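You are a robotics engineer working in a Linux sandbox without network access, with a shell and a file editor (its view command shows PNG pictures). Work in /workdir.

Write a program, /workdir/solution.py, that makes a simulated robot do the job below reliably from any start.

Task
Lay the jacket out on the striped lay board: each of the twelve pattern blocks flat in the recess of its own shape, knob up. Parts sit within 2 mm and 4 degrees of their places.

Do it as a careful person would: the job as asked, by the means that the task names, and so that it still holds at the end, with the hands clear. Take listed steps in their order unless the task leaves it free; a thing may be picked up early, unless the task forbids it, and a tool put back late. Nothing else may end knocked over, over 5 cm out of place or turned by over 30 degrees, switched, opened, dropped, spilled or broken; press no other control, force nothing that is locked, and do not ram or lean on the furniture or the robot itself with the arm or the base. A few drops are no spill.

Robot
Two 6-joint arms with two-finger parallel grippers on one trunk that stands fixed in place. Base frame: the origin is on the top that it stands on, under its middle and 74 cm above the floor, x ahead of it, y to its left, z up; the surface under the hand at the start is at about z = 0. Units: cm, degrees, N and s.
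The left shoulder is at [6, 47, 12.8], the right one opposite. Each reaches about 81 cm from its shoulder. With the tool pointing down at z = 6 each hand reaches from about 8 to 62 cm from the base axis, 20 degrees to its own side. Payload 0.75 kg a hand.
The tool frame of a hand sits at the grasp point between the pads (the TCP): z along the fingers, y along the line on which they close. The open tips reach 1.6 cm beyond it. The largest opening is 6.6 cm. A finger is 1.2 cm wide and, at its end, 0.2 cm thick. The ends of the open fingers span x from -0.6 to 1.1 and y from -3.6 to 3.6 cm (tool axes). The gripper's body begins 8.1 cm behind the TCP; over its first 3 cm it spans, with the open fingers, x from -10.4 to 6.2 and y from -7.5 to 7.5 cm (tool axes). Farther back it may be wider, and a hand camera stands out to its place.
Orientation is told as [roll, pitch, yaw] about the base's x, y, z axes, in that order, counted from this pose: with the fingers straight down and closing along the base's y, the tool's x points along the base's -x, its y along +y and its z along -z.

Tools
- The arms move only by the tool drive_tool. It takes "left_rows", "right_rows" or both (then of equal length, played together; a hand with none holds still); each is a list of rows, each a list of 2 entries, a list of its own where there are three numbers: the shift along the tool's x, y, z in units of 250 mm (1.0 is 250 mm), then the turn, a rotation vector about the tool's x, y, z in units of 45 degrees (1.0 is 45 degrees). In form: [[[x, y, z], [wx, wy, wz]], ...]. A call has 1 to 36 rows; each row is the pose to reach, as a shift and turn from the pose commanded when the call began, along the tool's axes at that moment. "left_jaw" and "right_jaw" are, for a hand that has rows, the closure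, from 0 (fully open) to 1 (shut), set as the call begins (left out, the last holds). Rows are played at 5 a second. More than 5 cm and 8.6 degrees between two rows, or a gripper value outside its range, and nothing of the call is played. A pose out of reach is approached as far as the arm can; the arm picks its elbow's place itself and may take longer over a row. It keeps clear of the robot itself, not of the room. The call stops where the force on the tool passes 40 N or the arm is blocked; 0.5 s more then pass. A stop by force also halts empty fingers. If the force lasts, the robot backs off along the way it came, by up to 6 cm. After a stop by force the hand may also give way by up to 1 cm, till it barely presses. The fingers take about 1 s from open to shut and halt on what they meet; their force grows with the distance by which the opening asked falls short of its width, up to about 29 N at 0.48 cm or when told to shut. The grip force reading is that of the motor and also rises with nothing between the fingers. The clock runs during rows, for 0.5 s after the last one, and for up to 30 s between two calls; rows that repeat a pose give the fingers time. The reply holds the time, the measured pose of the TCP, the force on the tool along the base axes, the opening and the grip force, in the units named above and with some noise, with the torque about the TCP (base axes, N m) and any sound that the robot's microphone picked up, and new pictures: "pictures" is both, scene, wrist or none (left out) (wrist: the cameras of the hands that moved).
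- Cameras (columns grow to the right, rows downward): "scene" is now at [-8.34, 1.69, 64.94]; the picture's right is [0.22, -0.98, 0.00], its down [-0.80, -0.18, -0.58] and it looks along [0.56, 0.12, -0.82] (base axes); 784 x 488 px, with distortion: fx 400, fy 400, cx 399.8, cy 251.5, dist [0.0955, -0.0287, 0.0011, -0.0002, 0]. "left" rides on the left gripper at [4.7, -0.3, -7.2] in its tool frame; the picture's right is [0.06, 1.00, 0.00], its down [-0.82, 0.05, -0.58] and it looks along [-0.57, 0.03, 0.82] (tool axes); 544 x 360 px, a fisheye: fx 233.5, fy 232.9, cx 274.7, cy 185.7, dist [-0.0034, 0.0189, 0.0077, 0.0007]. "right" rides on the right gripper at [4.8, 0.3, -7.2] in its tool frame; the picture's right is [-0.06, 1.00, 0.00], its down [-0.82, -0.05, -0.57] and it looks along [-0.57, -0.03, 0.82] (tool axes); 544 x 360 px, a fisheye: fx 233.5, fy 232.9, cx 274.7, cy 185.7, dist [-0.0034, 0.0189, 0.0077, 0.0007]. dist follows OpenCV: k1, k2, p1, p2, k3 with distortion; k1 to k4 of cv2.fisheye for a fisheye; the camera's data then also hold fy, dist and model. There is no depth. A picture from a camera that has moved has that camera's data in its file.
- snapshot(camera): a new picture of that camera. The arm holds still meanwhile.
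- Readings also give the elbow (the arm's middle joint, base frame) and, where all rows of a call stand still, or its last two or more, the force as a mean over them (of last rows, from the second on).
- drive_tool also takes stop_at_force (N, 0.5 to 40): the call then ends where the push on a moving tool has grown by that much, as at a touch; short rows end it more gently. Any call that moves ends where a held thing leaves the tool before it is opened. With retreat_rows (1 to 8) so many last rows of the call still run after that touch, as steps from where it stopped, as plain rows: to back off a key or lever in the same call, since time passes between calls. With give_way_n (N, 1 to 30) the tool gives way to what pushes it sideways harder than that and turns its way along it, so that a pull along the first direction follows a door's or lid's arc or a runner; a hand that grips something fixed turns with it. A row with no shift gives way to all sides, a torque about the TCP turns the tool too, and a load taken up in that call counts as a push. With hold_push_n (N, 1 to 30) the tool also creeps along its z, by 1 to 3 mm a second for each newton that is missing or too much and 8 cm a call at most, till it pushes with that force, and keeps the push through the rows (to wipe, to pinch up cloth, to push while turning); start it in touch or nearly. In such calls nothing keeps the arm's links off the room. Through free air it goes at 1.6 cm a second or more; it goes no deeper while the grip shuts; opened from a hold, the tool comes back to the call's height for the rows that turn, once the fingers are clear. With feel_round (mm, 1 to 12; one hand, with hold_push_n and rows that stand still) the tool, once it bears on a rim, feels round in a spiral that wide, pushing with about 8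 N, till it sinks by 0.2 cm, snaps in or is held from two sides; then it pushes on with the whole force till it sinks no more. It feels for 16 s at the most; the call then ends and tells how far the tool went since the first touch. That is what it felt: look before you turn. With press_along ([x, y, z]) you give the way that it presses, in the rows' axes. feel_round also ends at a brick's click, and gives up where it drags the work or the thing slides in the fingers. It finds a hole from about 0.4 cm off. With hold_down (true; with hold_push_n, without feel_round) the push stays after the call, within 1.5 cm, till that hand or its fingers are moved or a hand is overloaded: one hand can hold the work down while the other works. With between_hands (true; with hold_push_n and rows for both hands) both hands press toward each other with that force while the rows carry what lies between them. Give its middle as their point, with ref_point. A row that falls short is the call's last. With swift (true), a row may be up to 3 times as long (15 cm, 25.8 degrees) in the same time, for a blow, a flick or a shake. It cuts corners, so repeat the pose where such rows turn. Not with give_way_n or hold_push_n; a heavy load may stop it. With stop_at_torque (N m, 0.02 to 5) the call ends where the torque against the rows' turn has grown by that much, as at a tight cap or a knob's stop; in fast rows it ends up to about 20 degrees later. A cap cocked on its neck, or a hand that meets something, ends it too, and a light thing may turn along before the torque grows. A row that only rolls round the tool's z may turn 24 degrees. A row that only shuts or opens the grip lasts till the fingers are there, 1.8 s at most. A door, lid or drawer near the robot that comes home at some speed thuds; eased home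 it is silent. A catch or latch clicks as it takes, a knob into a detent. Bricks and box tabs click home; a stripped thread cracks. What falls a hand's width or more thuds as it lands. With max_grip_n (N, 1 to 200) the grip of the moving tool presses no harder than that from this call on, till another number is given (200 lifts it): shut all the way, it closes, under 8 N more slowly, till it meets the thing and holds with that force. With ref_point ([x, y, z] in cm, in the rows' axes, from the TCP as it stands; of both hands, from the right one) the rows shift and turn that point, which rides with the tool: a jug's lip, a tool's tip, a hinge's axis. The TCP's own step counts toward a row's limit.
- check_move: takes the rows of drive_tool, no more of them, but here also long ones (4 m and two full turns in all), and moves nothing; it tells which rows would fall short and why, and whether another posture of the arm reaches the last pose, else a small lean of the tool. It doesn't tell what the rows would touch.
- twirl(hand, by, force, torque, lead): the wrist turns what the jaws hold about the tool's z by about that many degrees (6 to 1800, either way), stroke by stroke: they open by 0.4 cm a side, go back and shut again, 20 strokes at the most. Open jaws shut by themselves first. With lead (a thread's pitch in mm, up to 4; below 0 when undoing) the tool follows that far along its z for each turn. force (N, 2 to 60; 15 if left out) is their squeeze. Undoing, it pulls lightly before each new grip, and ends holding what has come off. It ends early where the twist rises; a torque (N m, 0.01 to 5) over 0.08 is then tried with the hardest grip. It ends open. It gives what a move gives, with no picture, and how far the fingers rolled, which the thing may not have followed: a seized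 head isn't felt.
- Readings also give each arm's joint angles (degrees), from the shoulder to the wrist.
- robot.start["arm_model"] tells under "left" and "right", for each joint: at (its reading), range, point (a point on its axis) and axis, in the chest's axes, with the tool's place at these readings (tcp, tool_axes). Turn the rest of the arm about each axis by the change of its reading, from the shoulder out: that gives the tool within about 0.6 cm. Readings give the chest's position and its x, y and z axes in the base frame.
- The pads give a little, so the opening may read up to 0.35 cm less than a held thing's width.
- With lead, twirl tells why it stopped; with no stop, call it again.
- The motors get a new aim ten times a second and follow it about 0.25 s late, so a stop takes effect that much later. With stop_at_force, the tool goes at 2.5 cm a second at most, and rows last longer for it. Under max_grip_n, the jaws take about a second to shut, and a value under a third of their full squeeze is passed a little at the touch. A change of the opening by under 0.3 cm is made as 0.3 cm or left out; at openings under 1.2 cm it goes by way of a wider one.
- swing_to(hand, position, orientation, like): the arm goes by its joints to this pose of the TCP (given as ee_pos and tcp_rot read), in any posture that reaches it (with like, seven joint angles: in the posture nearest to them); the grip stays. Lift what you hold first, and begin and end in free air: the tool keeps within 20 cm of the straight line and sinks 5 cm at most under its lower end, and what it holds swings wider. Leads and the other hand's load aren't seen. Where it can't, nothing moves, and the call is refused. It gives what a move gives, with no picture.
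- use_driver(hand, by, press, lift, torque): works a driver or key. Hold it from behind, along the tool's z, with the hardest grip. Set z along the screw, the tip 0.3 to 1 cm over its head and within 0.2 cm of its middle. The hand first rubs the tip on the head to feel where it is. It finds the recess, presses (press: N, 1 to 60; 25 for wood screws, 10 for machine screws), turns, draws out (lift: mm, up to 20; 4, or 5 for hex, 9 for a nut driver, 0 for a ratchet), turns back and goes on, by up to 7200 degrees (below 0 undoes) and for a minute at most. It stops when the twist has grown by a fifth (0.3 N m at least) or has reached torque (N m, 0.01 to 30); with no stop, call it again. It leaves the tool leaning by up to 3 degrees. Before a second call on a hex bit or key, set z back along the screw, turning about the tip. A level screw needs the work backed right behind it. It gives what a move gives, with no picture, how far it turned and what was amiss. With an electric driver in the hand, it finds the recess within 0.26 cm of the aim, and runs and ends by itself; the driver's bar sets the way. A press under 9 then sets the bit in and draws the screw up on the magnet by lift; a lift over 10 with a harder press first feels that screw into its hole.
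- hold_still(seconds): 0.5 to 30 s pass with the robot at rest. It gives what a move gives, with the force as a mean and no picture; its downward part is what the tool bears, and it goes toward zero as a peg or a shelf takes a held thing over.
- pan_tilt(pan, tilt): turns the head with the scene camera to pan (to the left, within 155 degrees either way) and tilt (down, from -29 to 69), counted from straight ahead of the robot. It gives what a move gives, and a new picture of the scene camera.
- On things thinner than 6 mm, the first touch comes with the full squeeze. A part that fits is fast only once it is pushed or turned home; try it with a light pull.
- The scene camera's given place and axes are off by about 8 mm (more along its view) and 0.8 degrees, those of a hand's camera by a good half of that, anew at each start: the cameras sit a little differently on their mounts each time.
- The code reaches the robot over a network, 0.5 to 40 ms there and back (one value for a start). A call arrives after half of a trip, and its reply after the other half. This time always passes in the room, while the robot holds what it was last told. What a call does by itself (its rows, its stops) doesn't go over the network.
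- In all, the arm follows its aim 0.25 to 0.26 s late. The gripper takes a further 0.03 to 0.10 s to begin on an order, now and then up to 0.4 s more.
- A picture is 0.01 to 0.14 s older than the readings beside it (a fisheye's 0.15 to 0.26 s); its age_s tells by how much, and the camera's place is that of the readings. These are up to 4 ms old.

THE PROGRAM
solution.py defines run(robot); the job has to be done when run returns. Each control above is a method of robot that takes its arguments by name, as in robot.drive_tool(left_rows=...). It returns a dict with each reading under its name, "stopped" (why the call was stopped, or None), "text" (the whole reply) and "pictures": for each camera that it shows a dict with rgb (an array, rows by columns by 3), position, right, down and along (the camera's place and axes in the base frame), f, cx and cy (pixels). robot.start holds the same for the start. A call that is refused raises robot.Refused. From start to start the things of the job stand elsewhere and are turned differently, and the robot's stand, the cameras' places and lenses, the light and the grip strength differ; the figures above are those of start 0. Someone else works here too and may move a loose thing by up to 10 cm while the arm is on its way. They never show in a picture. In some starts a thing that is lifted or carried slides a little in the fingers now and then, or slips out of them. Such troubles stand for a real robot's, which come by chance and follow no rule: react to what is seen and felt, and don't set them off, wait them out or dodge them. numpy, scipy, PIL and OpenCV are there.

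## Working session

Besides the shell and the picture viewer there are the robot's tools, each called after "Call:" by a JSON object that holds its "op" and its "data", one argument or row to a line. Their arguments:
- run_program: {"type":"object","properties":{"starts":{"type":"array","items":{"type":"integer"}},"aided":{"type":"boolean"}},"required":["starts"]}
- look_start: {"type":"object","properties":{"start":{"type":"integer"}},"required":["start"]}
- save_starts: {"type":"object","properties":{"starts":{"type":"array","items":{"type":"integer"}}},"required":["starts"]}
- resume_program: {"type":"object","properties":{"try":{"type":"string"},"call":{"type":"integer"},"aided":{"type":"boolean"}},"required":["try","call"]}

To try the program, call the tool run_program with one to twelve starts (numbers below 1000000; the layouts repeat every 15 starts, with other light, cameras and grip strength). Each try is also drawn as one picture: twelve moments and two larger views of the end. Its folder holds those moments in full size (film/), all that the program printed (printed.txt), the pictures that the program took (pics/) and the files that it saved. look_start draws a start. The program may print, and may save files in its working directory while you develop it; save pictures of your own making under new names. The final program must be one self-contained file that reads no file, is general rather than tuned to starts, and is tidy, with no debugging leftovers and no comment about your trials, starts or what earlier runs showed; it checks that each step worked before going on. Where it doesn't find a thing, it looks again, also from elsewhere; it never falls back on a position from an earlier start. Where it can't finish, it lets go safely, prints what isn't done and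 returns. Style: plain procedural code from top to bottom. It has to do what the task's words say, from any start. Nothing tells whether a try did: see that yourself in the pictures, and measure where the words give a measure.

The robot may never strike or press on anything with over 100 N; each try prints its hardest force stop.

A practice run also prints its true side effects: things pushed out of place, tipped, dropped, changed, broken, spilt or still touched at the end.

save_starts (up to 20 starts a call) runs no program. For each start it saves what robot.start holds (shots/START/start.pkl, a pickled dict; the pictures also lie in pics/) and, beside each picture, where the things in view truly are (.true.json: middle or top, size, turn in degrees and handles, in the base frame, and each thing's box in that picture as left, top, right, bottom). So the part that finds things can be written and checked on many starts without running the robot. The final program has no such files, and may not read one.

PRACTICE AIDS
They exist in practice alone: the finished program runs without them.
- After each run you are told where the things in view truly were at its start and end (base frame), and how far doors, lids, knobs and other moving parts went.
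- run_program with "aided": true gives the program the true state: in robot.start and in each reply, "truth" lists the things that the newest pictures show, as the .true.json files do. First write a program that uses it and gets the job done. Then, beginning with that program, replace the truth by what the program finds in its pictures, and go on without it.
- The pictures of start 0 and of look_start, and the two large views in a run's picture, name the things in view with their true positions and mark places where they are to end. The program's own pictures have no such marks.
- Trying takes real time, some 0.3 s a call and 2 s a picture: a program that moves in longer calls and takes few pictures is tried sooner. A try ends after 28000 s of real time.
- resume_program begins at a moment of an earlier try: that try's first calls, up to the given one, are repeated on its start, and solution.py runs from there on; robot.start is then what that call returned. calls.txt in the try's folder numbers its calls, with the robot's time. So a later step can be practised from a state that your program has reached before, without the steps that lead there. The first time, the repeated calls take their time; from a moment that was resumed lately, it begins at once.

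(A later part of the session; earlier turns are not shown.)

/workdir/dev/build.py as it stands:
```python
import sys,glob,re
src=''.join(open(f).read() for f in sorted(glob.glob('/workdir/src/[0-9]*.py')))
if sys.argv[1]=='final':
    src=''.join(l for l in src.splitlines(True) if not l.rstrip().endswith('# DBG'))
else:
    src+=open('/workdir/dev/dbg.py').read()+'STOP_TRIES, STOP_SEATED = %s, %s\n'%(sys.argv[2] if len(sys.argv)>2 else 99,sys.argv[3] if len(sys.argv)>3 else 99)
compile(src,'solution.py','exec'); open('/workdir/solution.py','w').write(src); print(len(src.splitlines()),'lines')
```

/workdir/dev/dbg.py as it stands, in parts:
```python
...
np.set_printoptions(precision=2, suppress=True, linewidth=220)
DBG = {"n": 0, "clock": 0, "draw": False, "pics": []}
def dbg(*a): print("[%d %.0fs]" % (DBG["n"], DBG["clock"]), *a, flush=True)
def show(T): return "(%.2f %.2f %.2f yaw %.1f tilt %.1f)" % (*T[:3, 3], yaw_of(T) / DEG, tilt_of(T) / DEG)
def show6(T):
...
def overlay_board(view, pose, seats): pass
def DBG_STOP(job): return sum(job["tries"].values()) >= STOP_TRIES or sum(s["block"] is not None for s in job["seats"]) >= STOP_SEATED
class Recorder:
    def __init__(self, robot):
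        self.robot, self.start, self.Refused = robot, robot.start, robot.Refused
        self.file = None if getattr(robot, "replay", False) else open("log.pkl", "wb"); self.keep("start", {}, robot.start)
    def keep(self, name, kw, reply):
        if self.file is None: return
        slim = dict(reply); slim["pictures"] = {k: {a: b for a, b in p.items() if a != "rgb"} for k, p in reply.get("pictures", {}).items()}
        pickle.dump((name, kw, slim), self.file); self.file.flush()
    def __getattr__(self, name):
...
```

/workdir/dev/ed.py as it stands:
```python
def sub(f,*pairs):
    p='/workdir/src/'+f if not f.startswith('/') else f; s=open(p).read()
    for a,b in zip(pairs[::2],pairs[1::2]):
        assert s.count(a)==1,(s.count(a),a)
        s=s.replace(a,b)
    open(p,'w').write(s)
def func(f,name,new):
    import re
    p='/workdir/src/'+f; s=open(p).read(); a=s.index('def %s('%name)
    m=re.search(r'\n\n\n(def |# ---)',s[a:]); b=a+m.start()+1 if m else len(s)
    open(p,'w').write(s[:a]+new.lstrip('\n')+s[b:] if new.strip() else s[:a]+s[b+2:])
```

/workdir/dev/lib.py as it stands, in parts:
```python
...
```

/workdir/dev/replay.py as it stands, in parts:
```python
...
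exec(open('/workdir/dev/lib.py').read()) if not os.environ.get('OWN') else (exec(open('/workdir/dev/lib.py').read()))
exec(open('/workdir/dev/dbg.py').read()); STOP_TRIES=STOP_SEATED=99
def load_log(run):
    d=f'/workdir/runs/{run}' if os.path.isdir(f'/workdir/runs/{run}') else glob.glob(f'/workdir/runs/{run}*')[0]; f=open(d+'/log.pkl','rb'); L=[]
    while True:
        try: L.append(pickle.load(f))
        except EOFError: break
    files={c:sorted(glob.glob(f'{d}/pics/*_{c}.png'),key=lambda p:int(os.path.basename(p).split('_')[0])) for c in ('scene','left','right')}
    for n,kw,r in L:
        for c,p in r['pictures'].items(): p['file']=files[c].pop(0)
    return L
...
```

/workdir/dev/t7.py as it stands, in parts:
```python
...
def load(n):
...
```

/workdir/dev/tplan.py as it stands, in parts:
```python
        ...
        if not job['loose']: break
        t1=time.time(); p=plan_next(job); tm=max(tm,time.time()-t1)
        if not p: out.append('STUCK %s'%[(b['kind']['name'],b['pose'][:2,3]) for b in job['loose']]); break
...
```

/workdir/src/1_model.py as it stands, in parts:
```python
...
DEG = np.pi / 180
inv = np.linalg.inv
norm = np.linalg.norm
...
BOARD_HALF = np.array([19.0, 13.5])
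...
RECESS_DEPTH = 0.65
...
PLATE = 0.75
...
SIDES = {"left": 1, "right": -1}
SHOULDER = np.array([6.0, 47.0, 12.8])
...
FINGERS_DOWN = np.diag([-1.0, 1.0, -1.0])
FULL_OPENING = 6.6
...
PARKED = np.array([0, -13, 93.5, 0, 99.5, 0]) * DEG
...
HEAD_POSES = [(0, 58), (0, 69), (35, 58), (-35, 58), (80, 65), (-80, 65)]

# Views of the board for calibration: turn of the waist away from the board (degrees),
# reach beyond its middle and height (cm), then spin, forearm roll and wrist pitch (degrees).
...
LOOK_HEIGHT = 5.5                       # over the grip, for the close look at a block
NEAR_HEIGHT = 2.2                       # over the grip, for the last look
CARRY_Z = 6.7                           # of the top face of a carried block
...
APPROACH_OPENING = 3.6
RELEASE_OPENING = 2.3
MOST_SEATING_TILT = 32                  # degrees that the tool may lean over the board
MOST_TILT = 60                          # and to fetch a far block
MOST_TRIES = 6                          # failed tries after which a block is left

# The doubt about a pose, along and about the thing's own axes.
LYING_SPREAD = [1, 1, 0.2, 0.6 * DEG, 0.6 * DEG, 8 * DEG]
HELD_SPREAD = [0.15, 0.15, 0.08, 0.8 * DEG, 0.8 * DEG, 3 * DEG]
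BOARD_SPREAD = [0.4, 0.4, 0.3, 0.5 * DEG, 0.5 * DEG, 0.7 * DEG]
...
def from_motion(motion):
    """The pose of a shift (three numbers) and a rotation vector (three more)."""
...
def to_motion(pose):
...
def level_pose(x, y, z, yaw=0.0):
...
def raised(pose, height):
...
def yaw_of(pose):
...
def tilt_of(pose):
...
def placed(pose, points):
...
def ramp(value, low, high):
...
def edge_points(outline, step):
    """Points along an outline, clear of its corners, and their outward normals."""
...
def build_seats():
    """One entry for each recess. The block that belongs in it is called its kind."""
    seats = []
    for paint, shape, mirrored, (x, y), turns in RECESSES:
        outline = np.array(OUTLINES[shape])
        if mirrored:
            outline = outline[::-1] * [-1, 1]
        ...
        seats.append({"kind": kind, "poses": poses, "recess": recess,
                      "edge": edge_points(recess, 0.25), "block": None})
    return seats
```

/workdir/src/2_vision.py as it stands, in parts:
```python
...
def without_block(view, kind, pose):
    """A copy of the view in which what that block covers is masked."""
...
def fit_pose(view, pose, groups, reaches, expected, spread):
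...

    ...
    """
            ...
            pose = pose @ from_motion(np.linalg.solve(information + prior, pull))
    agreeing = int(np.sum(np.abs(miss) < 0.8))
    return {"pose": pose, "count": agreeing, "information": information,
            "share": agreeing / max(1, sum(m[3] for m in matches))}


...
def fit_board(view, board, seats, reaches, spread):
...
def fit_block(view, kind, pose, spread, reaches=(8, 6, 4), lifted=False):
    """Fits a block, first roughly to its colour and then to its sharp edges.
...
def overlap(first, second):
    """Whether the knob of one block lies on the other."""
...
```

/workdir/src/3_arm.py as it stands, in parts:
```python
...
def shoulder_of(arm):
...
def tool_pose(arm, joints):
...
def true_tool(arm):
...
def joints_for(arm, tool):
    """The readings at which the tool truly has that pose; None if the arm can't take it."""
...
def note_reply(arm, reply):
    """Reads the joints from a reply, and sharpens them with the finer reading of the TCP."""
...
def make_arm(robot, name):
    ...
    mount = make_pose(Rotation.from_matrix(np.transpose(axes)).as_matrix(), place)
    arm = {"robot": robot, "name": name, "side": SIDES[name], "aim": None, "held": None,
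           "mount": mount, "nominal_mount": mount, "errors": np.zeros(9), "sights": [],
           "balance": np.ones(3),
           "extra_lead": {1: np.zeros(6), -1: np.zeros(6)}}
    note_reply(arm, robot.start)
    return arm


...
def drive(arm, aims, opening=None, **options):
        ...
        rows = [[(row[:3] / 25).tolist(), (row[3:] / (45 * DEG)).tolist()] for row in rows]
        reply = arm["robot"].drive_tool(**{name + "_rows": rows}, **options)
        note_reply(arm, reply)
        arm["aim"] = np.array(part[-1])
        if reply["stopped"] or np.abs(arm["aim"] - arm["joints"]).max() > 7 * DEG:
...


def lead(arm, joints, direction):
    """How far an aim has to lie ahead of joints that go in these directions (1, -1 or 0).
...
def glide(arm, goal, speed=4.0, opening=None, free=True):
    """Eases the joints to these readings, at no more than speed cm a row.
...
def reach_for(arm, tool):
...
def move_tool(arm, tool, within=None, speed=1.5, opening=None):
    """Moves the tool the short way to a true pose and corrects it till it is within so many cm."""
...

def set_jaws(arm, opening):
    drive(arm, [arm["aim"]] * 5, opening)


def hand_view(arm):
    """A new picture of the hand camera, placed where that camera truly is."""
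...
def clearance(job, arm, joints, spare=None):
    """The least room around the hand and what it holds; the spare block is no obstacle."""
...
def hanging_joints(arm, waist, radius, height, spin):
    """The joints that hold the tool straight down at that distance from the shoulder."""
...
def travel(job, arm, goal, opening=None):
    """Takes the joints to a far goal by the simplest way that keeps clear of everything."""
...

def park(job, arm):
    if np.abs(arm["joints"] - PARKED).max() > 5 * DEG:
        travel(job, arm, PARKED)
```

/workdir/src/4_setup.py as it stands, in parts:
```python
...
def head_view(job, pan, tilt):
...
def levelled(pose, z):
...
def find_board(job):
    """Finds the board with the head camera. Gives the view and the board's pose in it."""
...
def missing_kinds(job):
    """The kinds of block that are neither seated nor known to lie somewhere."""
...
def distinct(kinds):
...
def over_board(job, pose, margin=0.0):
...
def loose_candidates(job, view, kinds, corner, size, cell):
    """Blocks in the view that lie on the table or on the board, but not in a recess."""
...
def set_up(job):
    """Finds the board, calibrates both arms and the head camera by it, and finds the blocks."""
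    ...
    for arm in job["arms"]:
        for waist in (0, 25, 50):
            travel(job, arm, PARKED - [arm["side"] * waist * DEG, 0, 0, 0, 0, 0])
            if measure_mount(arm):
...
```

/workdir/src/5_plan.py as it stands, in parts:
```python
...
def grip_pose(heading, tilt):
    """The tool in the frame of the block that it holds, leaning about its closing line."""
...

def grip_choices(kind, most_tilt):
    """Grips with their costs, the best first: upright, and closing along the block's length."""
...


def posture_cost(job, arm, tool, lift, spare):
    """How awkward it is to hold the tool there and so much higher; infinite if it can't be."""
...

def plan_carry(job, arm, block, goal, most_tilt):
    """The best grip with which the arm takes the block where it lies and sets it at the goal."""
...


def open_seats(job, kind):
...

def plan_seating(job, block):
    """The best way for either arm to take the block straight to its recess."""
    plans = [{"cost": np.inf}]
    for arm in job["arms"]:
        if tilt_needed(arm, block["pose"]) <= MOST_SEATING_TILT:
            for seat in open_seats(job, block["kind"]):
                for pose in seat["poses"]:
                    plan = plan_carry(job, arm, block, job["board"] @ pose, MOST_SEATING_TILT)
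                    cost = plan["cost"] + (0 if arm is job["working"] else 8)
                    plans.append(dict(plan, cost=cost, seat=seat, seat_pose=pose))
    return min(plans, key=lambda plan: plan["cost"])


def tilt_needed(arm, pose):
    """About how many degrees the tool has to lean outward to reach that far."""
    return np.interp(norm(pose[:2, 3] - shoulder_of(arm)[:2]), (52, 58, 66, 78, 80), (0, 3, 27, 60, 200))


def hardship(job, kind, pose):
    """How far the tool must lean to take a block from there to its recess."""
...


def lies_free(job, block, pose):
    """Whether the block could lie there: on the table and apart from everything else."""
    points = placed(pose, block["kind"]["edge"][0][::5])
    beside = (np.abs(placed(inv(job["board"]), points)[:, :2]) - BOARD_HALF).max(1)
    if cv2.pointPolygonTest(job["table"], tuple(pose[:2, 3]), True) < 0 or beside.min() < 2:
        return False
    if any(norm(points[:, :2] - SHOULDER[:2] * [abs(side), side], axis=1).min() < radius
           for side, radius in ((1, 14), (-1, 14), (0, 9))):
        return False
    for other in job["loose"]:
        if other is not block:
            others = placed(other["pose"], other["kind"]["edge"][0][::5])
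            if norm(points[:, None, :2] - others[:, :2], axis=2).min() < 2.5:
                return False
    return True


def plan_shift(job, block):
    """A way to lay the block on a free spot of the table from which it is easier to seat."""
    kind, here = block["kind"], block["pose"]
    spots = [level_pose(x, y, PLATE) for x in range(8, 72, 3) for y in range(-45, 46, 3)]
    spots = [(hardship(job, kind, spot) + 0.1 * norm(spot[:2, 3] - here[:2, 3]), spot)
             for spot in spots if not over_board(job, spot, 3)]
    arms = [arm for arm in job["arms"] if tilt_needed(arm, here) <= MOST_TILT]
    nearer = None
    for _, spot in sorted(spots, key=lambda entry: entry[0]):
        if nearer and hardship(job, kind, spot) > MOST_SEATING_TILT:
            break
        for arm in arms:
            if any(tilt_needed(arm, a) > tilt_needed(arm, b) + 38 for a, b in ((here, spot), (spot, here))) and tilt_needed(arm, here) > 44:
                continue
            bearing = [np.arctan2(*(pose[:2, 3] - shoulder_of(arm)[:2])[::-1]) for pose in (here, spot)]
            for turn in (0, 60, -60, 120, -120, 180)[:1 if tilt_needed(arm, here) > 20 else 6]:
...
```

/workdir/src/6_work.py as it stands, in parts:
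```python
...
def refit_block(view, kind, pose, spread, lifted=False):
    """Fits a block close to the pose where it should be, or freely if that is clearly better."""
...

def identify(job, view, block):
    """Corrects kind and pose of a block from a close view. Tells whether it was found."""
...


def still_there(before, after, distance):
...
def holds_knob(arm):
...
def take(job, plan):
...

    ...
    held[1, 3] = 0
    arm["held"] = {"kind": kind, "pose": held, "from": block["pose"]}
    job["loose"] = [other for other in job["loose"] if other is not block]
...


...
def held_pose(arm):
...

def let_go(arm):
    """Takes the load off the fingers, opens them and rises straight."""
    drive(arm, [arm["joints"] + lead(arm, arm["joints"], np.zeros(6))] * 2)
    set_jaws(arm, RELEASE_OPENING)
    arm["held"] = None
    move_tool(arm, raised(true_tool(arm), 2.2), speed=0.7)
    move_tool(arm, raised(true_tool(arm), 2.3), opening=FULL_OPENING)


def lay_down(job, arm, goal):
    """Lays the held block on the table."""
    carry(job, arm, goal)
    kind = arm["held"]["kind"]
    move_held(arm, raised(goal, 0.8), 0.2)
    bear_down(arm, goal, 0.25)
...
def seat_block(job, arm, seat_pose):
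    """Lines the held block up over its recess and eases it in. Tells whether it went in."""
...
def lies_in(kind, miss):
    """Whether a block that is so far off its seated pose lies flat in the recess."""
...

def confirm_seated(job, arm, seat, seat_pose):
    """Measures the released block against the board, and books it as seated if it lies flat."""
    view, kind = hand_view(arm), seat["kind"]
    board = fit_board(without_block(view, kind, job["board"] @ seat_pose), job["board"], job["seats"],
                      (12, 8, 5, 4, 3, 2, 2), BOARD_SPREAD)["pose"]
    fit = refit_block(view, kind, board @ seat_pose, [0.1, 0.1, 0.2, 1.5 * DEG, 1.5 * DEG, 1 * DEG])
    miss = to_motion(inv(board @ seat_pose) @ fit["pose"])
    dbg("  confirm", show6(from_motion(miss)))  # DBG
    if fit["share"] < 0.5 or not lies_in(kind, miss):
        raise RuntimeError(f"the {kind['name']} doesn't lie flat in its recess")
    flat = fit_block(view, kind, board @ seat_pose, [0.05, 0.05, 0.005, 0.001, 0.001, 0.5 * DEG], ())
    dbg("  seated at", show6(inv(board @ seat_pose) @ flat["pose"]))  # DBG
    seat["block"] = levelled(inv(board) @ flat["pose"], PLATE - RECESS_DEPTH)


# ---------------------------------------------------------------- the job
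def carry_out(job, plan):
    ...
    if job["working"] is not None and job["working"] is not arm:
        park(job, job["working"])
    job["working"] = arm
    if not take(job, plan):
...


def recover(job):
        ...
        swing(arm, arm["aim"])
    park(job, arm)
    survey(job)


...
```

```bash
cd /workdir; cp -r src src_bak_008; python3 - <<'E'
import sys; sys.path.insert(0,'dev')
from ed import sub,func
# ---- model
sub('1_model.py','MOST_TRIES = 6                          # failed tries after which a block is left\n',
 'MOST_TRIES = 6                          # failed tries after which a block is left\nMOST_ROUNDS = 90                        # of planning and acting, in all\n',
 'HELD_SPREAD =','ASKEW_SPREAD = [1, 1, 0.4, 4 * DEG, 4 * DEG, 8 * DEG]\nSEATED_SPREAD = [0.04, 0.04, 0.005, 0.05 * DEG, 0.05 * DEG, 0.3 * DEG]\nHELD_SPREAD =',
 '"edge": edge_points(recess, 0.25), "block": None})','"edge": edge_points(recess, 0.25), "block": None, "inspected": False})')
# ---- vision
sub('2_vision.py','''    agreeing = int(np.sum(np.abs(miss) < 0.8))
    return {"pose": pose, "count": agreeing, "information": information,
            "share": agreeing / max(1, sum(m[3] for m in matches))}''','''    agreeing, in_sight = int(np.sum(np.abs(miss) < 0.8)), sum(m[3] for m in matches)
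    return {"pose": pose, "count": agreeing, "in_sight": in_sight,
            "share": agreeing / max(1, in_sight), "information": information}''')
# ---- planner
func('5_plan.py','grip_choices','''
def grip_choices(job, kind, most_tilt):
    """Grips with their costs, the best first.

    The best are upright, close along the block's length, and are unlike any that failed.
    """
    failed = job["failed"].get(kind["name"], [])
    choices = []
    for tilt in range(0, most_tilt + 1, 4):
        for heading in np.arange(0, 360, 10) * DEG:
            grip = grip_pose(heading, tilt * DEG)
            alike = sum(grip[:3, 1] @ other[:3, 1] > 0.9 for other in failed)
            choices.append((tilt + 1.8 * kind["radius"] * np.cos(heading) ** 2 + 10 * alike, grip))
    return sorted(choices, key=lambda choice: choice[0])
''')
func('5_plan.py','plan_carry','''
def plan_carry(job, arm, block, goal, choices):
    """The best grip with which the arm takes the block where it lies and sets it at the goal."""
    best = {"cost": np.inf}
    for cost, grip in choices:
        if cost >= best["cost"]:
            break
        cost += posture_cost(job, arm, goal @ grip, CARRY_Z - goal[2, 3], block)
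        if cost < best["cost"]:
            cost += posture_cost(job, arm, block["pose"] @ grip, LOOK_HEIGHT, block)
        if cost < best["cost"]:
            best = {"cost": cost, "arm": arm, "block": block, "grip": grip, "goal": goal}
    return best
''')
func('5_plan.py','plan_seating','''
def plan_seating(job, block):
    """The best way for either arm to take the block straight to its recess."""
    choices = grip_choices(job, block["kind"], MOST_SEATING_TILT)
    plans = [{"cost": np.inf}]
    for arm in job["arms"]:
        if tilt_needed(arm, block["pose"]) <= MOST_SEATING_TILT:
            for seat in open_seats(job, block["kind"]):
                for pose in seat["poses"]:
                    plan = plan_carry(job, arm, block, job["board"] @ pose, choices)
                    cost = plan["cost"] + (0 if arm is job["working"] else 8)
                    plans.append(dict(plan, cost=cost, seat=seat, seat_pose=pose))
    return min(plans, key=lambda plan: plan["cost"])
''')
func('5_plan.py','tilt_needed','''
def tilt_needed(arm, pose):
    """About how many degrees the tool has to lean outward to reach that far."""
    distance = norm(pose[:2, 3] - shoulder_of(arm)[:2])
    return np.interp(distance, (52, 58, 66, 78, 80), (0, 3, 27, 60, 200))
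''')
func('5_plan.py','lies_free','''
def lies_free(job, block, pose):
    """Whether the block could lie there: on the table and apart from everything else."""
    points = placed(pose, block["kind"]["edge"][0][::5])
    beside = (np.abs(placed(inv(job["board"]), points)[:, :2]) - BOARD_HALF).max(1)
    if cv2.pointPolygonTest(job["table"], tuple(pose[:2, 3]), True) < 0 or beside.min() < 2:
        return False
    if any(norm(points[:, :2] - SHOULDER[:2] * [abs(side), side], axis=1).min() < radius
           for side, radius in ((1, 14), (-1, 14), (0, 9))):
        return False
    for other in job["loose"]:
        if other is not block:
            others = placed(other["pose"], other["kind"]["edge"][0][::5])
            if norm(points[:, None, :2] - others[:, :2], axis=2).min() < 2.5:
                return False
    return True


def free_places(job, arm, block):
    """Poses in which the arm might lay the block on the table, the handiest first."""
    kind, here = block["kind"], block["pose"]
    spots = [level_pose(x, y, PLATE) for x in range(8, 72, 3) for y in range(-45, 46, 3)]
    spots = [spot for spot in spots
             if not over_board(job, spot, 3) and tilt_needed(arm, spot) <= MOST_TILT]
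    spots.sort(key=lambda spot: hardship(job, kind, spot) + 0.2 * norm(spot[:2, 3] - here[:2, 3]))
    for spot in spots:
        swung = bearing_of(arm, spot) - bearing_of(arm, here)
        for turn in (0, 45, -45, 90, -90, 180):
            pose = spot @ level_pose(0, 0, 0, yaw_of(here) + swung + turn * DEG)
            if lies_free(job, block, pose):
                yield pose
''')
func('5_plan.py','plan_shift','''
def plan_shift(job, arm, block):
    """A way to lay the block where it can be seated from, or at least nearer to that."""
    kind, here = block["kind"], block["pose"]
    choices = [(cost, grip) for cost, grip in grip_choices(job, kind, MOST_TILT)
               if posture_cost(job, arm, here @ grip, LOOK_HEIGHT, block) < np.inf][:24]
    nearer, chances = None, 12
    for goal in free_places(job, arm, block) if choices else ():
        plan = plan_carry(job, arm, block, goal, choices)
        if plan["cost"] == np.inf:
            continue
        block["pose"] = goal
        seatable = plan_seating(job, block)["cost"] < np.inf
        block["pose"] = here
        if seatable:
            return plan
        if not nearer and hardship(job, kind, goal) < hardship(job, kind, here) - 8:
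            nearer = dict(plan, cost=plan["cost"] + 100)
        chances -= 1
        if not chances:
            break
    return nearer
''')
func('5_plan.py','plan_next','''
def urgency(job, plan):
    """Blocks that lie on the board come first, then one just looked at, then the easy ones."""
    block = plan["block"]
    return (100 * over_board(job, block["pose"], 2) + 40 * block.get("seen", 0) - plan["cost"]
            - 25 * len(job["failed"].get(block["kind"]["name"], [])))


def plan_next(job):
    """What to do next: seat a block, or else shift one that no arm can seat."""
    blocks = [block for block in job["loose"]
              if len(job["failed"].get(block["kind"]["name"], [])) < MOST_TRIES]
    blocks.sort(key=lambda block: hardship(job, block["kind"], block["pose"]))
    plans = [plan_seating(job, block) for block in blocks]
    stuck = [block for block, plan in zip(blocks, plans) if plan["cost"] == np.inf]
    plans = [plan for plan in plans if plan["cost"] < np.inf]
    for block in stuck:
        if not plans or over_board(job, block["pose"], 2):
            plans += filter(None, (plan_shift(job, arm, block) for arm in job["arms"]))
    return max(plans, key=lambda plan: urgency(job, plan), default=None)
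''')
sub('5_plan.py','''def hardship(''','''def bearing_of(arm, pose):
    x, y = pose[:2, 3] - shoulder_of(arm)[:2]
    return np.arctan2(y, x)


def hardship(''')
E
cat dev/tplan.py
```

```text
exec(open('/workdir/dev/lib.py').read())
class Rb: pass
KN={1:0,4:1,2:2,3:3,5:4,10:5,6:6,9:7,7:8,8:9,11:10,12:11}
FL={2,5,9,4,11,12}
def truth_job(i,rng=None):
    s=pickle.load(open(f'/workdir/shots/{i}/start.pkl','rb')); rb=Rb(); rb.start=s
    tr=json.load(open(f'/workdir/shots/{i}/pics/000_scene.true.json')); tr=tr if isinstance(tr,list) else tr['things']
    job={'robot':rb,'seats':build_seats(),'arms':[make_arm(rb,n) for n in SIDES],'tries':{},'working':None,'loose':[]}
    job['board']=level_pose(*tr[0]['centre'][:2],BOARD_TOP,tr[0]['yaw']*DEG)
    for k in range(1,13):
        kind=job['seats'][KN[k]]['kind']; o=kind['outline']; c=(o.max(0)+o.min(0))/2
        job['loose'].append({'kind':kind,'pose':level_pose(*tr[k]['centre'][:2],PLATE,(tr[k]['yaw']+180*(k in FL))*DEG)@level_pose(-c[0],-c[1],0)})
    corners = at_height(BOARD_HALF * [(-1, -1), (1, -1), (1, 1), (-1, 1)], 0)
    job['table']=cv2.convexHull(np.float32([b['pose'][:3,3] for b in job['loose']]+list(placed(job['board'],corners))+[shoulder_of(a) for a in job['arms']])[:,:2].copy())
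    return job
if __name__=='__main__':
  for i in map(int,sys.argv[1:]):
    job=truth_job(i); out=[]; t0=time.time(); tm=0
    for a in job['arms']: a['errors'][:6]=np.random.default_rng(i).normal(0,1.2,6)*DEG
    for n in range(25):
        if not job['loose']: break
        t1=time.time(); p=plan_next(job); tm=max(tm,time.time()-t1)
        if not p: out.append('STUCK %s'%[(b['kind']['name'],b['pose'][:2,3]) for b in job['loose']]); break
        b=p['block']; job['working']=p['arm']; nm=b['kind']['name']
        out.append('%s%s:%s t%d h%d%s'%(nm[0],nm.split()[1][:2],p['arm']['name'][0],round(tilt_of(p['grip'])/DEG),round(np.arctan2(-p['grip'][0,1],p['grip'][1,1])/DEG),'' if p['seat'] else ' SHIFT %s'%p['goal'][:2,3]))
        if p['seat']: p['seat']['block']=p['seat_pose']; job['loose']=[x for x in job['loose'] if x is not b]
        else: b['pose']=p['goal']
    print(i,'%.0fs max %.0f'%(time.time()-t0,tm),' | '.join(out),flush=True)
```

```bash
cd /workdir; python3 - <<'E'
import sys; sys.path.insert(0,'dev')
from ed import sub,func
sub('1_model.py','MOST_ROUNDS = 90                        # of planning and acting, in all\n','MOST_ROUNDS = 60                        # of planning and acting in one pass\nMOST_PASSES = 4                         # of laying the blocks and inspecting them\n')
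# ---- arm
func('3_arm.py','swing','''
def command(arm, control, **arguments):
    """Calls one of the robot's controls and takes the arm's readings from the reply."""
    try:
        note_reply(arm, getattr(arm["robot"], control)(**arguments))
    except arm["robot"].Refused as refusal:
        raise RuntimeError(f"a move of the {arm['name']} arm was refused: {refusal}") from None
    return arm["reply"]


def swing(arm, aim):
    """Goes through free air to an aim given outright, so that the aim is known again."""
    tool = tool_pose(arm, aim)
    turn = Rotation.from_matrix(tool[:3, :3] @ FINGERS_DOWN).as_euler("xyz", degrees=True)
    command(arm, "swing_to", hand=arm["name"], position=tool[:3, 3].tolist(),
            orientation=turn.tolist())
    arm["aim"] = np.array(aim)
''')
sub('3_arm.py','''        reply = arm["robot"].drive_tool(**{name + "_rows": rows}, **options)
        note_reply(arm, reply)
''','''        reply = command(arm, "drive_tool", **{name + "_rows": rows}, **options)
''','''def set_jaws(''','''def rise(arm, height, speed=1.5, opening=None):
    """Lifts the tool straight up or, at the end of its reach, by the shoulder alone."""
    joints = joints_for(arm, raised(true_tool(arm), height))
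    if joints is None:
        joints = arm["joints"] - [0, height / 60, 0, 0, 0, 0]
    glide(arm, joints, speed, opening)


def set_jaws(''','''def park(job, arm):
    if np.abs(arm["joints"] - PARKED).max() > 5 * DEG:
        travel(job, arm, PARKED)
''','''def park(job, arm):
    if np.abs(arm["joints"] - PARKED).max() > 5 * DEG:
        travel(job, arm, PARKED)


def work_with(job, arm):
    """Gets the other arm out of this one's way."""
    for other in job["arms"]:
        if other is not arm:
            park(job, other)
    job["working"] = arm
''',''''"aim": None, "held": None,'''[1:],'''"held": None,''','''    note_reply(arm, robot.start)
    return arm''','''    note_reply(arm, robot.start)
    arm["aim"] = arm["joints"] + lead(arm, arm["joints"], np.zeros(6))
    return arm''','''           "balance": np.ones(3),
           "extra_lead"''','''           "balance": np.ones(3), "extra_lead"''')
# ---- survey
func('4_setup.py','survey','''
def list_blocks(job, view, corner, size, least):
    """Adds the missing blocks that the view shows, with at least that rank, to the loose ones."""
    for block in loose_candidates(job, view, distinct(missing_kinds(job)), corner, size, 0.25):
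        wanted = block["kind"]["name"] in [kind["name"] for kind in missing_kinds(job)]
        near = min(norm(block["pose"][:2, 3] - shoulder_of(arm)[:2]) for arm in job["arms"])
        if (wanted and block["rank"] > least and near < 82
                and not any(overlap(block, other) for other in job["loose"])):
            job["loose"].append(block)
            dbg("found", block["kind"]["name"], "%.2f %.2f" % (block["score"], block["rank"]), show(block["pose"]))  # DBG


def survey(job, view=None):
    """Lists the loose blocks anew, turning the head as long as some are missing."""
    job["loose"] = []
    views = [view] if view else []
    for least in (0.5, 0.3):
        for index, (pan, tilt) in enumerate(HEAD_POSES):
            if missing_kinds(job):
                if index == len(views):
                    views.append(head_view(job, pan, tilt))
                list_blocks(job, views[index], (-35, -70), (120, 140), least)


def search_by_hand(job):
    """Sweeps the table with the hand cameras for blocks that the head doesn't see."""
    for arm in job["arms"]:
        for radius, waist in SEARCH_POSES:
            joints = hanging_joints(arm, -arm["side"] * waist * DEG, radius, 20, 0)
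            if missing_kinds(job) and clearance(job, arm, joints) > 3:
                work_with(job, arm)
                travel(job, arm, joints, FULL_OPENING)
                list_blocks(job, hand_view(arm), true_tool(arm)[:2, 3] - 30, (60, 60), 0.35)
''')
sub('1_model.py','''# Views of the board for calibration''','''# Places from which a hand looks for missing blocks: cm from the shoulder, degrees inward.
SEARCH_POSES = [(46, -10), (46, 20), (46, 50), (40, 80), (22, 100), (22, 50), (22, 0)]

# Views of the board for calibration''')
sub('4_setup.py','''        for waist in (0, 25, 50):
''','''        work_with(job, arm)
        for waist in (0, 25, 50):
''','''        park(job, arm)
    correct_head''','''    park(job, job["working"])
    correct_head''')
# ---- work
func('6_work.py','identify','''
def lying_spread(job, block):
    """A block on the board or at its edge may well lie askew."""
    return ASKEW_SPREAD if over_board(job, block["pose"], block["kind"]["radius"] / 2) else LYING_SPREAD


def identify(job, view, block):
    """Corrects kind and pose of a block from a close view. Tells whether it was found."""
    kinds = distinct([seat["kind"] for seat in job["seats"] if seat["block"] is None
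                      and seat["kind"]["paint"] == block["kind"]["paint"]])
    middle = block["pose"][:2, 3]
    fits = []
    for found in loose_candidates(job, view, kinds, middle - 20, (40, 40), 0.2):
        same = found["kind"]["name"] == block["kind"]["name"]
        apart = norm(found["pose"][:2, 3] - middle)
        taken = any(overlap(found, other) for other in job["loose"] if other is not block)
        if found["rank"] > 0.2 and (apart < 4 or same and not taken):
            fit = refit_block(view, found["kind"], found["pose"], lying_spread(job, found))
            fits.append(dict(fit, kind=found["kind"], rank=found["rank"] + fit["share"]))
            if len(fits) == 4 or fit["share"] > 0.95:
                break
    best = max(fits, key=lambda fit: fit["rank"], default=None)
    if best is None or best["share"] < 0.55:
        return False
    if best["kind"]["name"] != block["kind"]["name"]:
        namesakes = [other for other in job["loose"] if other["kind"]["name"] == best["kind"]["name"]]
        if len(namesakes) == len(open_seats(job, best["kind"])):
            min(namesakes, key=lambda other: other["score"])["kind"] = block["kind"]
    block.update(kind=best["kind"], pose=best["pose"], score=best["rank"], seen=1)
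    return True
''')
func('6_work.py','take','''
def look_at(job, arm, block, grip):
    """Measures the block from above. Tells whether the planned grip still suits it."""
    name, planned = block["kind"]["name"], block["pose"]
    travel(job, arm, reach_for(arm, raised(planned @ grip, LOOK_HEIGHT)), FULL_OPENING)
    if not identify(job, hand_view(arm), block):
        raise RuntimeError(f"the {name} isn't where it was seen")
    dbg("  look", block["kind"]["name"], show(block["pose"]), "moved", show6(inv(planned) @ block["pose"]))  # DBG
    return (block["kind"]["name"] == name and still_there(planned, block["pose"], 2.5)
            and all(joints_for(arm, raised(block["pose"] @ grip, height)) is not None
                    for height in (0, LOOK_HEIGHT)))


def take(job, arm, block, grip):
    """Takes the block by its knob and lifts it. False if it has moved meanwhile."""
    kind = block["kind"]
    near = NEAR_HEIGHT + 2 * ramp(tilt_of(grip), 30 * DEG, 55 * DEG)
    move_tool(arm, raised(block["pose"] @ grip, near), 0.25, opening=APPROACH_OPENING)
    fit = refit_block(hand_view(arm), kind, block["pose"], lying_spread(job, block))
    if fit["share"] < 0.5 or not still_there(block["pose"], fit["pose"], 0.7):
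        rise(arm, LOOK_HEIGHT - near)
        return False
    block["pose"] = fit["pose"]
    move_tool(arm, block["pose"] @ grip, 0.12, speed=0.8)
    dbg("  at grip", show6(inv(block["pose"] @ grip) @ true_tool(arm)))  # DBG

    set_jaws(arm, 0)
    if not holds_knob(arm):
        raise RuntimeError(f"the fingers missed the knob of the {kind['name']}")
    held = inv(true_tool(arm)) @ block["pose"]
    held[1, 3] = 0
    arm["held"] = {"kind": kind, "pose": held}
    unlist(job, block)
    rise(arm, max(2, CARRY_Z - block["pose"][2, 3]))
    dbg("  lifted", arm["opening"], arm["reply"][arm["name"] + "_grasp_force"])  # DBG
    return True


def unlist(job, block):
    job["loose"] = [other for other in job["loose"] if other is not block]
''')
sub('6_work.py','''    move_tool(arm, raised(true_tool(arm), 2.2), speed=0.7)
    move_tool(arm, raised(true_tool(arm), 2.3), opening=FULL_OPENING)
''','''    rise(arm, 2.2, speed=0.7)
    rise(arm, 2.3, opening=FULL_OPENING)
''','''    let_go(arm)


# ---------------------------------------------------------------- seating''','''    let_go(arm)


def put_aside(job, arm):
    """Lays the held block on the handiest free place of the table."""
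    block = {"kind": arm["held"]["kind"], "pose": held_pose(arm)}
    grip, empty = inv(arm["held"]["pose"]), dict(arm, held=None)
    for goal in free_places(job, arm, block):
        if posture_cost(job, empty, goal @ grip, CARRY_Z - PLATE, None) < np.inf:
            return lay_down(job, arm, goal)
    return lay_down(job, arm, arm["held"]["from"])


# ---------------------------------------------------------------- seating''','''    arm["held"] = {"kind": kind, "pose": held}''','''    arm["held"] = {"kind": kind, "pose": held, "from": block["pose"]}''')
s=open('src/6_work.py').read()
s=s[:s.index('def confirm_seated')]+'''def confirm_seated(job, arm, seat, seat_pose):
    """Measures a released block against the board. Books it as seated only if it lies flat."""
    view, kind = hand_view(arm), seat["kind"]
    seat["block"] = None
    board = fit_board(without_block(view, kind, job["board"] @ seat_pose), job["board"],
                      job["seats"], (12, 8, 5, 4, 3, 2, 2), BOARD_SPREAD)["pose"]
    fit = refit_block(view, kind, board @ seat_pose, [0.1, 0.1, 0.2, 1.5 * DEG, 1.5 * DEG, 1 * DEG])
    miss = to_motion(inv(board @ seat_pose) @ fit["pose"])
    dbg("  confirm", show6(from_motion(miss)))  # DBG
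    if fit["share"] < 0.5 or not lies_in(kind, miss):
        return False
    flat = fit_block(view, kind, board @ seat_pose, SEATED_SPREAD, ())
    seat.update(block=levelled(inv(board) @ flat["pose"], seat_pose[2, 3]), pose=seat_pose)
    return True
'''
open('src/6_work.py','w').write(s)
open('src/7_job.py','w').write('''

# ---------------------------------------------------------------- checking the work

def inspect(job, seat):
    """Looks closely at a seated block, and lists it as loose if it has left its recess."""
    pose = job["board"] @ seat["pose"]
    block = {"kind": seat["kind"], "pose": raised(pose, RECESS_DEPTH), "score": 1}
    choices = grip_choices(job, seat["kind"], MOST_SEATING_TILT)
    plan = min((plan_carry(job, arm, block, block["pose"], choices) for arm in job["arms"]),
               key=lambda plan: plan["cost"] - 15 * (plan.get("arm") is job["working"]))
    if plan["cost"] == np.inf:
        return
    arm = plan["arm"]
    work_with(job, arm)
    travel(job, arm, reach_for(arm, raised(pose @ plan["grip"], LOOK_HEIGHT)), FULL_OPENING)
    if not confirm_seated(job, arm, seat, seat["pose"]):
        print(f"The {seat['kind']['name']} is out of its recess.")
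        job["loose"].append(block)


def check_board(job):
    """Looks with the head whether the board has moved. Gives the view and its pose in that."""
    view = head_view(job, *HEAD_POSES[0])
    fit = fit_board(view, job["board"], job["seats"], (5, 4, 3, 2, 2), BOARD_SPREAD)
    dbg("check board", fit["count"], "%.2f" % fit["share"], show6(inv(job["board"]) @ fit["pose"]))  # DBG
    if fit["share"] > 0.6 and still_there(job["board"], fit["pose"], 0.25):
        return view, fit["pose"]
    return find_board(job)


def looks_displaced(job, view, board, seat):
    """Whether a seated block, with no loose one on it, doesn't show where it should."""
    kind, pose = seat["kind"], board @ seat["block"]
    for block in job["loose"]:
        points = placed(block["pose"], block["kind"]["edge"][0])
        if norm(points[:, None, :2] - placed(pose, kind["edge"][0])[:, :2], axis=2).min() < 0.5:
            return False
    fit = fit_block(view, kind, pose, SEATED_SPREAD, ())
    dbg("   head sees", kind["name"], "%.2f" % fit["share"])  # DBG
    return fit["share"] < 0.8


def take_stock(job):
    """With both arms out of the way, finds the board and the loose blocks, and checks the rest."""
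    for arm in job["arms"]:
        park(job, arm)
    view, board = check_board(job)
    survey(job, view)
    for seat in [seat for seat in job["seats"]
                 if seat["block"] is not None and looks_displaced(job, view, board, seat)]:
        inspect(job, seat)


# ---------------------------------------------------------------- the job

def carry_out(job, plan):
    """Takes one block to its recess or, if the plan has none, to a handier place."""
    arm, block, grip, seat = plan["arm"], plan["block"], plan["grip"], plan.get("seat")
    name = block["kind"]["name"]
    work_with(job, arm)
    if not look_at(job, arm, block, grip):
        return
    if (seat and still_there(plan["goal"], block["pose"], 0.45)
            and confirm_seated(job, arm, seat, plan["seat_pose"])):
        unlist(job, block)
    elif not take(job, arm, block, grip):
        return
    elif not seat:
        lay_down(job, arm, plan["goal"])
    elif not seat_block(job, arm, plan["seat_pose"]):
        raise RuntimeError(f"the {name} doesn't go into its recess")
    elif not confirm_seated(job, arm, seat, plan["seat_pose"]):
        raise RuntimeError(f"the {name} doesn't lie flat in its recess")


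def free_hand(job, arm):
    """Gets a hand clear of the work, and lays down what it holds."""
    if arm["held"] and holds_knob(arm):
        rise(arm, max(0.5, CARRY_Z - held_pose(arm)[2, 3]))
        swing(arm, arm["aim"])
        put_aside(job, arm)
    else:
        arm["held"] = None
        set_jaws(arm, max(arm["opening"], RELEASE_OPENING))
        rise(arm, max(0.5, 9 - true_tool(arm)[2, 3]))
        swing(arm, arm["aim"])


def attempt(job, action, *arguments):
    """Tells whether the action worked. If not, frees the hand and takes stock anew."""
    try:
        action(job, *arguments)
        return True
    except RuntimeError as trouble:
        print(f"Taking stock, as {trouble}.")
    for _ in range(3):
        try:
            free_hand(job, job["working"])
            take_stock(job)
            return False
        except RuntimeError as trouble:
            print(f"Once more, as {trouble}.")
    raise LookupError("the arm finds no way on")


def lay_blocks(job):
    """Seats block after block as long as there is one that can be taken."""
    for _ in range(MOST_ROUNDS):
        plan = plan_next(job)
        if plan is None:
            return
        name = plan["block"]["kind"]["name"]
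        dbg("PLAN", name, plan["arm"]["name"], "tilt %d heading %d" % (round(tilt_of(plan["grip"]) / DEG), round(np.arctan2(-plan["grip"][0, 1], plan["grip"][1, 1]) / DEG)), "seat" if plan.get("seat") else "shift", show(plan["block"]["pose"]), "->", show(plan["goal"]))  # DBG
        if not attempt(job, carry_out, plan):
            job["failed"].setdefault(name, []).append(plan["grip"])
        if DBG_STOP(job): raise LookupError("debug stop")  # DBG


def left_to_do(job):
    return [seat["kind"]["name"] for seat in job["seats"] if seat["block"] is None]


def do_job(job):
    """Lays the blocks and inspects them all, till an inspection finds nothing amiss."""
    set_up(job)
    for _ in range(MOST_PASSES):
        lay_blocks(job)
        if not left_to_do(job):
            for seat in sorted(job["seats"], key=lambda seat: (job["board"] @ seat["pose"])[1, 3]):
                if seat["block"] is not None:
                    attempt(job, inspect, seat)
        attempt(job, take_stock)
        if not left_to_do(job):
            return
        attempt(job, search_by_hand)


def withdraw(job):
    """Leaves both hands empty and clear of the work."""
    for arm in job["arms"]:
        try:
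            if arm["held"]:
                free_hand(job, arm)
            park(job, arm)
        except RuntimeError as trouble:
            print(f"The {arm['name']} arm stays where it is, as {trouble}.")


def run(robot):
    robot = Recorder(robot)  # DBG
    job = {"robot": robot, "arms": [make_arm(robot, name) for name in SIDES], "working": None,
           "seats": build_seats(), "board": None, "loose": [], "failed": {},
           "head_error": np.eye(4), "balance": np.ones(3)}
    try:
        do_job(job)
    except (LookupError, RuntimeError) as trouble:
        print(f"Stopping, as {trouble}.")
    withdraw(job)
    if left_to_do(job):
        print("Not in their recesses: " + ", ".join(left_to_do(job)) + ".")
    else:
        print("All twelve blocks lie flat in their recesses.")
''')
sub('1_model.py',', "block": None, "inspected": False})',', "block": None})')
# ---- dev
sub('/workdir/dev/dbg.py','sum(job["tries"].values())','sum(map(len, job["failed"].values()))',
'''        self.file = None if getattr(robot, "replay", False) else open("log.pkl", "wb"); self.keep("start", {}, robot.start)''','''        self.keep("start", {}, robot.start)''',
'''        if self.file is None: return
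''','','''pickle.dump((name, kw, slim), self.file); self.file.flush()''','''DBG["log"].append((name, kw, slim))''','"pics": []','"log": []')
open('dev/dbg.py','a').write('''plain_run = run
def run(robot):
    try: plain_run(robot)
    finally:
        if not getattr(robot, "replay", False):
            with open("log.pkl", "wb") as f: pickle.dump(DBG["log"], f)
''')
sub('/workdir/dev/replay.py','''f=open(d+'/log.pkl','rb'); L=[]
    while True:
        try: L.append(pickle.load(f))
        except EOFError: break
''','''L=pickle.load(open(d+'/log.pkl','rb'))
''')
sub('/workdir/dev/tplan.py',"'tries':{}","'failed':{}","'' if p['seat'] else","'' if p.get('seat') else","if p['seat']:","if p.get('seat'):","SHIFT %s'%p['goal'][:2,3]","SHIFT %s->%s'%(b['pose'][:2,3],p['goal'][:2,3])")
E
nproc; (for g in "0 1 2 3" "4 5 6 7" "8 9 10 11" "12 13 14"; do OMP_NUM_THREADS=1 python3 dev/tplan.py $g & done; wait) 2>&1 | sort -n
```

```text
2
0 16s max 2 tsl:l t0 h90 | tco:l t0 h90 | gba:l t0 h-90 | gfo:l t0 h-90 | gun:r t0 h-90 | tpo:r t4 h100 | tfo:r t16 h140 | tbe:l t20 h130 | tun:l t24 h-30 | gsl:r t28 h50 | tba:r t24 h150 | tpo:l t48 h0 SHIFT [69.64 16.  ]->[ 44. -12.] | tpo:r t0 h90
1 10s max 1 tbe:r t0 h-90 | gsl:r t0 h-90 | gun:r t0 h110 | tun:l t0 h90 | tpo:l t0 h-80 | tsl:l t0 h120 | gba:l t8 h80 | gfo:l t16 h100 | tba:r t8 h-100 | tpo:r t28 h-130 | tfo:r t32 h-120 | tco:r t48 h70 SHIFT [64.72 -1.33]->[ 47. -12.] | tco:r t0 h-90
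2 6s max 1 tba:r t0 h90 | gun:r t0 h90 | tfo:r t0 h80 | gsl:r t4 h90 | gfo:l t0 h-90 | tun:l t0 h-90 | tpo:l t16 h-70 | tco:l t28 h-100 | tsl:l t32 h-70 | gba:l t24 h-150 | tpo:r t44 h-90 SHIFT [ 70.11 -13.06]->[ 53. -24.] | tpo:r t0 h-90 | tbe:r t60 h-80 SHIFT [67.5 -1.8]->[ 53. -24.] | tbe:r t0 h90
3 10s max 2 tsl:l t0 h-90 | tpo:l t0 h90 | tco:l t0 h100 | gba:l t0 h-80 | tun:l t12 h90 | tpo:l t4 h-100 | tfo:l t20 h100 | gfo:l t16 h40 | gun:r t32 h100 | gsl:r t28 h130 | tbe:r t36 h80 SHIFT [56.   0.7]->[14.  0.] | tbe:l t0 h-90 | tba:r t0 h-120 SHIFT [ 40.92 -23.88]->[11. -3.] | tba:l t0 h90
4 10s max 1 tba:r t0 h-90 | gsl:r t0 h90 | tfo:r t0 h80 | tun:l t0 h90 | tsl:l t8 h-110 | tbe:r t12 h40 | gun:r t16 h-130 | tco:r t32 h-90 | gfo:l t24 h-130 | gba:l t32 h-150 | tpo:l t28 h10 SHIFT [67.24 17.83]->[53. 24.] | tpo:l t0 h90 | tpo:r t60 h10 SHIFT [72.74 -8.82]->[53. 12.] | tpo:l t8 h-80
5 10s max 1 gba:l t0 h-90 | gfo:l t0 h-90 | gun:r t0 h90 | gsl:r t0 h90 | tba:r t0 h-90 | tfo:r t0 h70 | tco:r t0 h-100 | tpo:r t0 h100 | tbe:r t12 h-120 | tsl:l t20 h-20 | tun:l t32 h-10 | tpo:l t40 h-140 SHIFT [60.48  5.34]->[50. -9.] | tpo:r t4 h-80
6 8s max 1 tfo:r t0 h90 | gun:r t0 h90 | tpo:r t0 h-90 | gfo:l t0 h-90 | tun:l t0 h-90 | gba:l t4 h-90 | gsl:r t8 h100 | tpo:l t16 h-30 | tsl:l t28 h-80 | tba:r t28 h100 | tco:r t32 h40 SHIFT [63.38 -9.03]->[ 50. -21.] | tco:r t0 h90 | tbe:l t44 h-80 SHIFT [61.5  0.2]->[50. 15.] | tbe:l t0 h-90
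7 10s max 2 gba:l t0 h90 | gfo:l t0 h90 | gun:r t0 h90 | gsl:r t0 h90 | tpo:r t0 h-90 | tbe:r t0 h-90 | tba:r t0 h-90 | tco:r t12 h80 | tsl:l t0 h-90 | tfo:r t12 h110 | tun:l t36 h-110 SHIFT [61.87 10.53]->[47. -9.] | tun:r t0 h90 | tpo:l t0 h140 SHIFT [46.5   8.56]->[8. 9.] | tpo:r t8 h-90
8 17s max 2 tfo:r t0 h90 | gun:r t0 h90 | tba:r t0 h90 | gfo:l t0 h-90 | tun:l t0 h-90 | gba:l t0 h-110 | tco:l t8 h-80 | gsl:r t12 h80 | tpo:r t12 h-80 | tbe:r t28 h50 | tsl:l t28 h-70 | tpo:l t28 h110 SHIFT [57.16  5.53]->[53. 12.] | tpo:l t16 h0
9 15s max 2 tsl:l t0 h90 | tco:l t0 h90 | gba:l t0 h-110 | gfo:l t4 h90 | gsl:r t0 h-90 | tpo:l t0 h-100 | tun:l t0 h80 | gun:r t16 h-100 | tba:r t20 h-110 | tpo:r t24 h10 | tfo:l t32 h-80 | tbe:r t44 h140 SHIFT [64.1 -2.8]->[ 50. -12.] | tbe:r t0 h-100
10 10s max 1 tba:r t0 h-90 | tbe:r t0 h90 | tpo:r t0 h-90 | gsl:r t0 h120 | gun:r t8 h-90 | tsl:l t0 h110 | tun:l t12 h100 | tfo:r t8 h-90 | tco:r t16 h140 | gfo:r t32 h150 | gba:l t20 h-60 SHIFT [60.56 14.43]->[56. 18.] | gba:l t16 h-170 | tpo:l t32 h-20 SHIFT [61.84  6.53]->[47. 15.] | tpo:l t0 h-50
11 7s max 1 tfo:r t0 h-90 | tbe:r t0 h90 | gun:r t0 h-90 | tba:r t0 h-90 | tpo:r t20 h90 | tpo:r t20 h-30 | gfo:l t16 h70 | gba:l t24 h120 | tsl:l t24 h30 | gsl:r t24 h-160 | tco:l t20 h-110 SHIFT [63.64 23.63]->[11.  3.] | tco:r t0 h70 | tun:r t48 h60 SHIFT [63.21 -5.54]->[ 47. -15.] | tun:r t0 h90
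12 13s max 2 gba:l t0 h-90 | gfo:l t0 h90 | tsl:l t0 h-90 | tun:l t12 h60 | tpo:r t8 h-70 | gsl:r t12 h100 | gun:r t8 h60 | tfo:r t8 h110 | tbe:r t20 h-20 | tba:r t28 h130 | tpo:l t32 h20 | tco:l t40 h-90 SHIFT [62.13  3.51]->[50. 12.] | tco:l t0 h90
13 17s max 3 gun:l t0 h90 | tfo:l t0 h100 | tpo:l t0 h-90 | tpo:r t0 h90 | tbe:r t0 h90 | tco:r t0 h90 | tun:r t0 h-90 | tsl:r t16 h-130 | gfo:r t20 h-120 | tba:l t20 h140 | gsl:l t28 h100 | gba:r t0 h-90 SHIFT [ 10.5  -29.02]->[11. -9.] | gba:l t0 h90
14 12s max 2 gba:l t0 h-90 | tpo:l t0 h90 | tco:l t0 h90 | gfo:l t0 h90 | tun:l t0 h-90 | tsl:l t0 h-90 | tbe:l t0 h90 | tfo:l t16 h-80 | gun:r t16 h130 | tpo:r t24 h90 | gsl:r t28 h140 | tba:r t0 h90 SHIFT [ 40.18 -29.32]->[20. -9.] | tba:l t4 h-80
```

```bash
cd /workdir; python3 - <<'E'
import sys; sys.path.insert(0,'dev')
from ed import sub,func
func('7_job.py','withdraw','''
def withdraw(job, arm):
    """Leaves the hand empty and clear of the work."""
    try:
        if arm["held"]:
            free_hand(job, arm)
        park(job, arm)
    except RuntimeError as trouble:
        print(f"The {arm['name']} arm stays where it is, as {trouble}.")
''')
sub('7_job.py','    withdraw(job)\n','    if job["working"]:\n        withdraw(job, job["working"])\n','"board": None, ','')
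E
python3 dev/build.py dev 8; python3 -m pyflakes solution.py 2>&1 | head
```

```text
1639 lines
python3.13: No module named pyflakes
```

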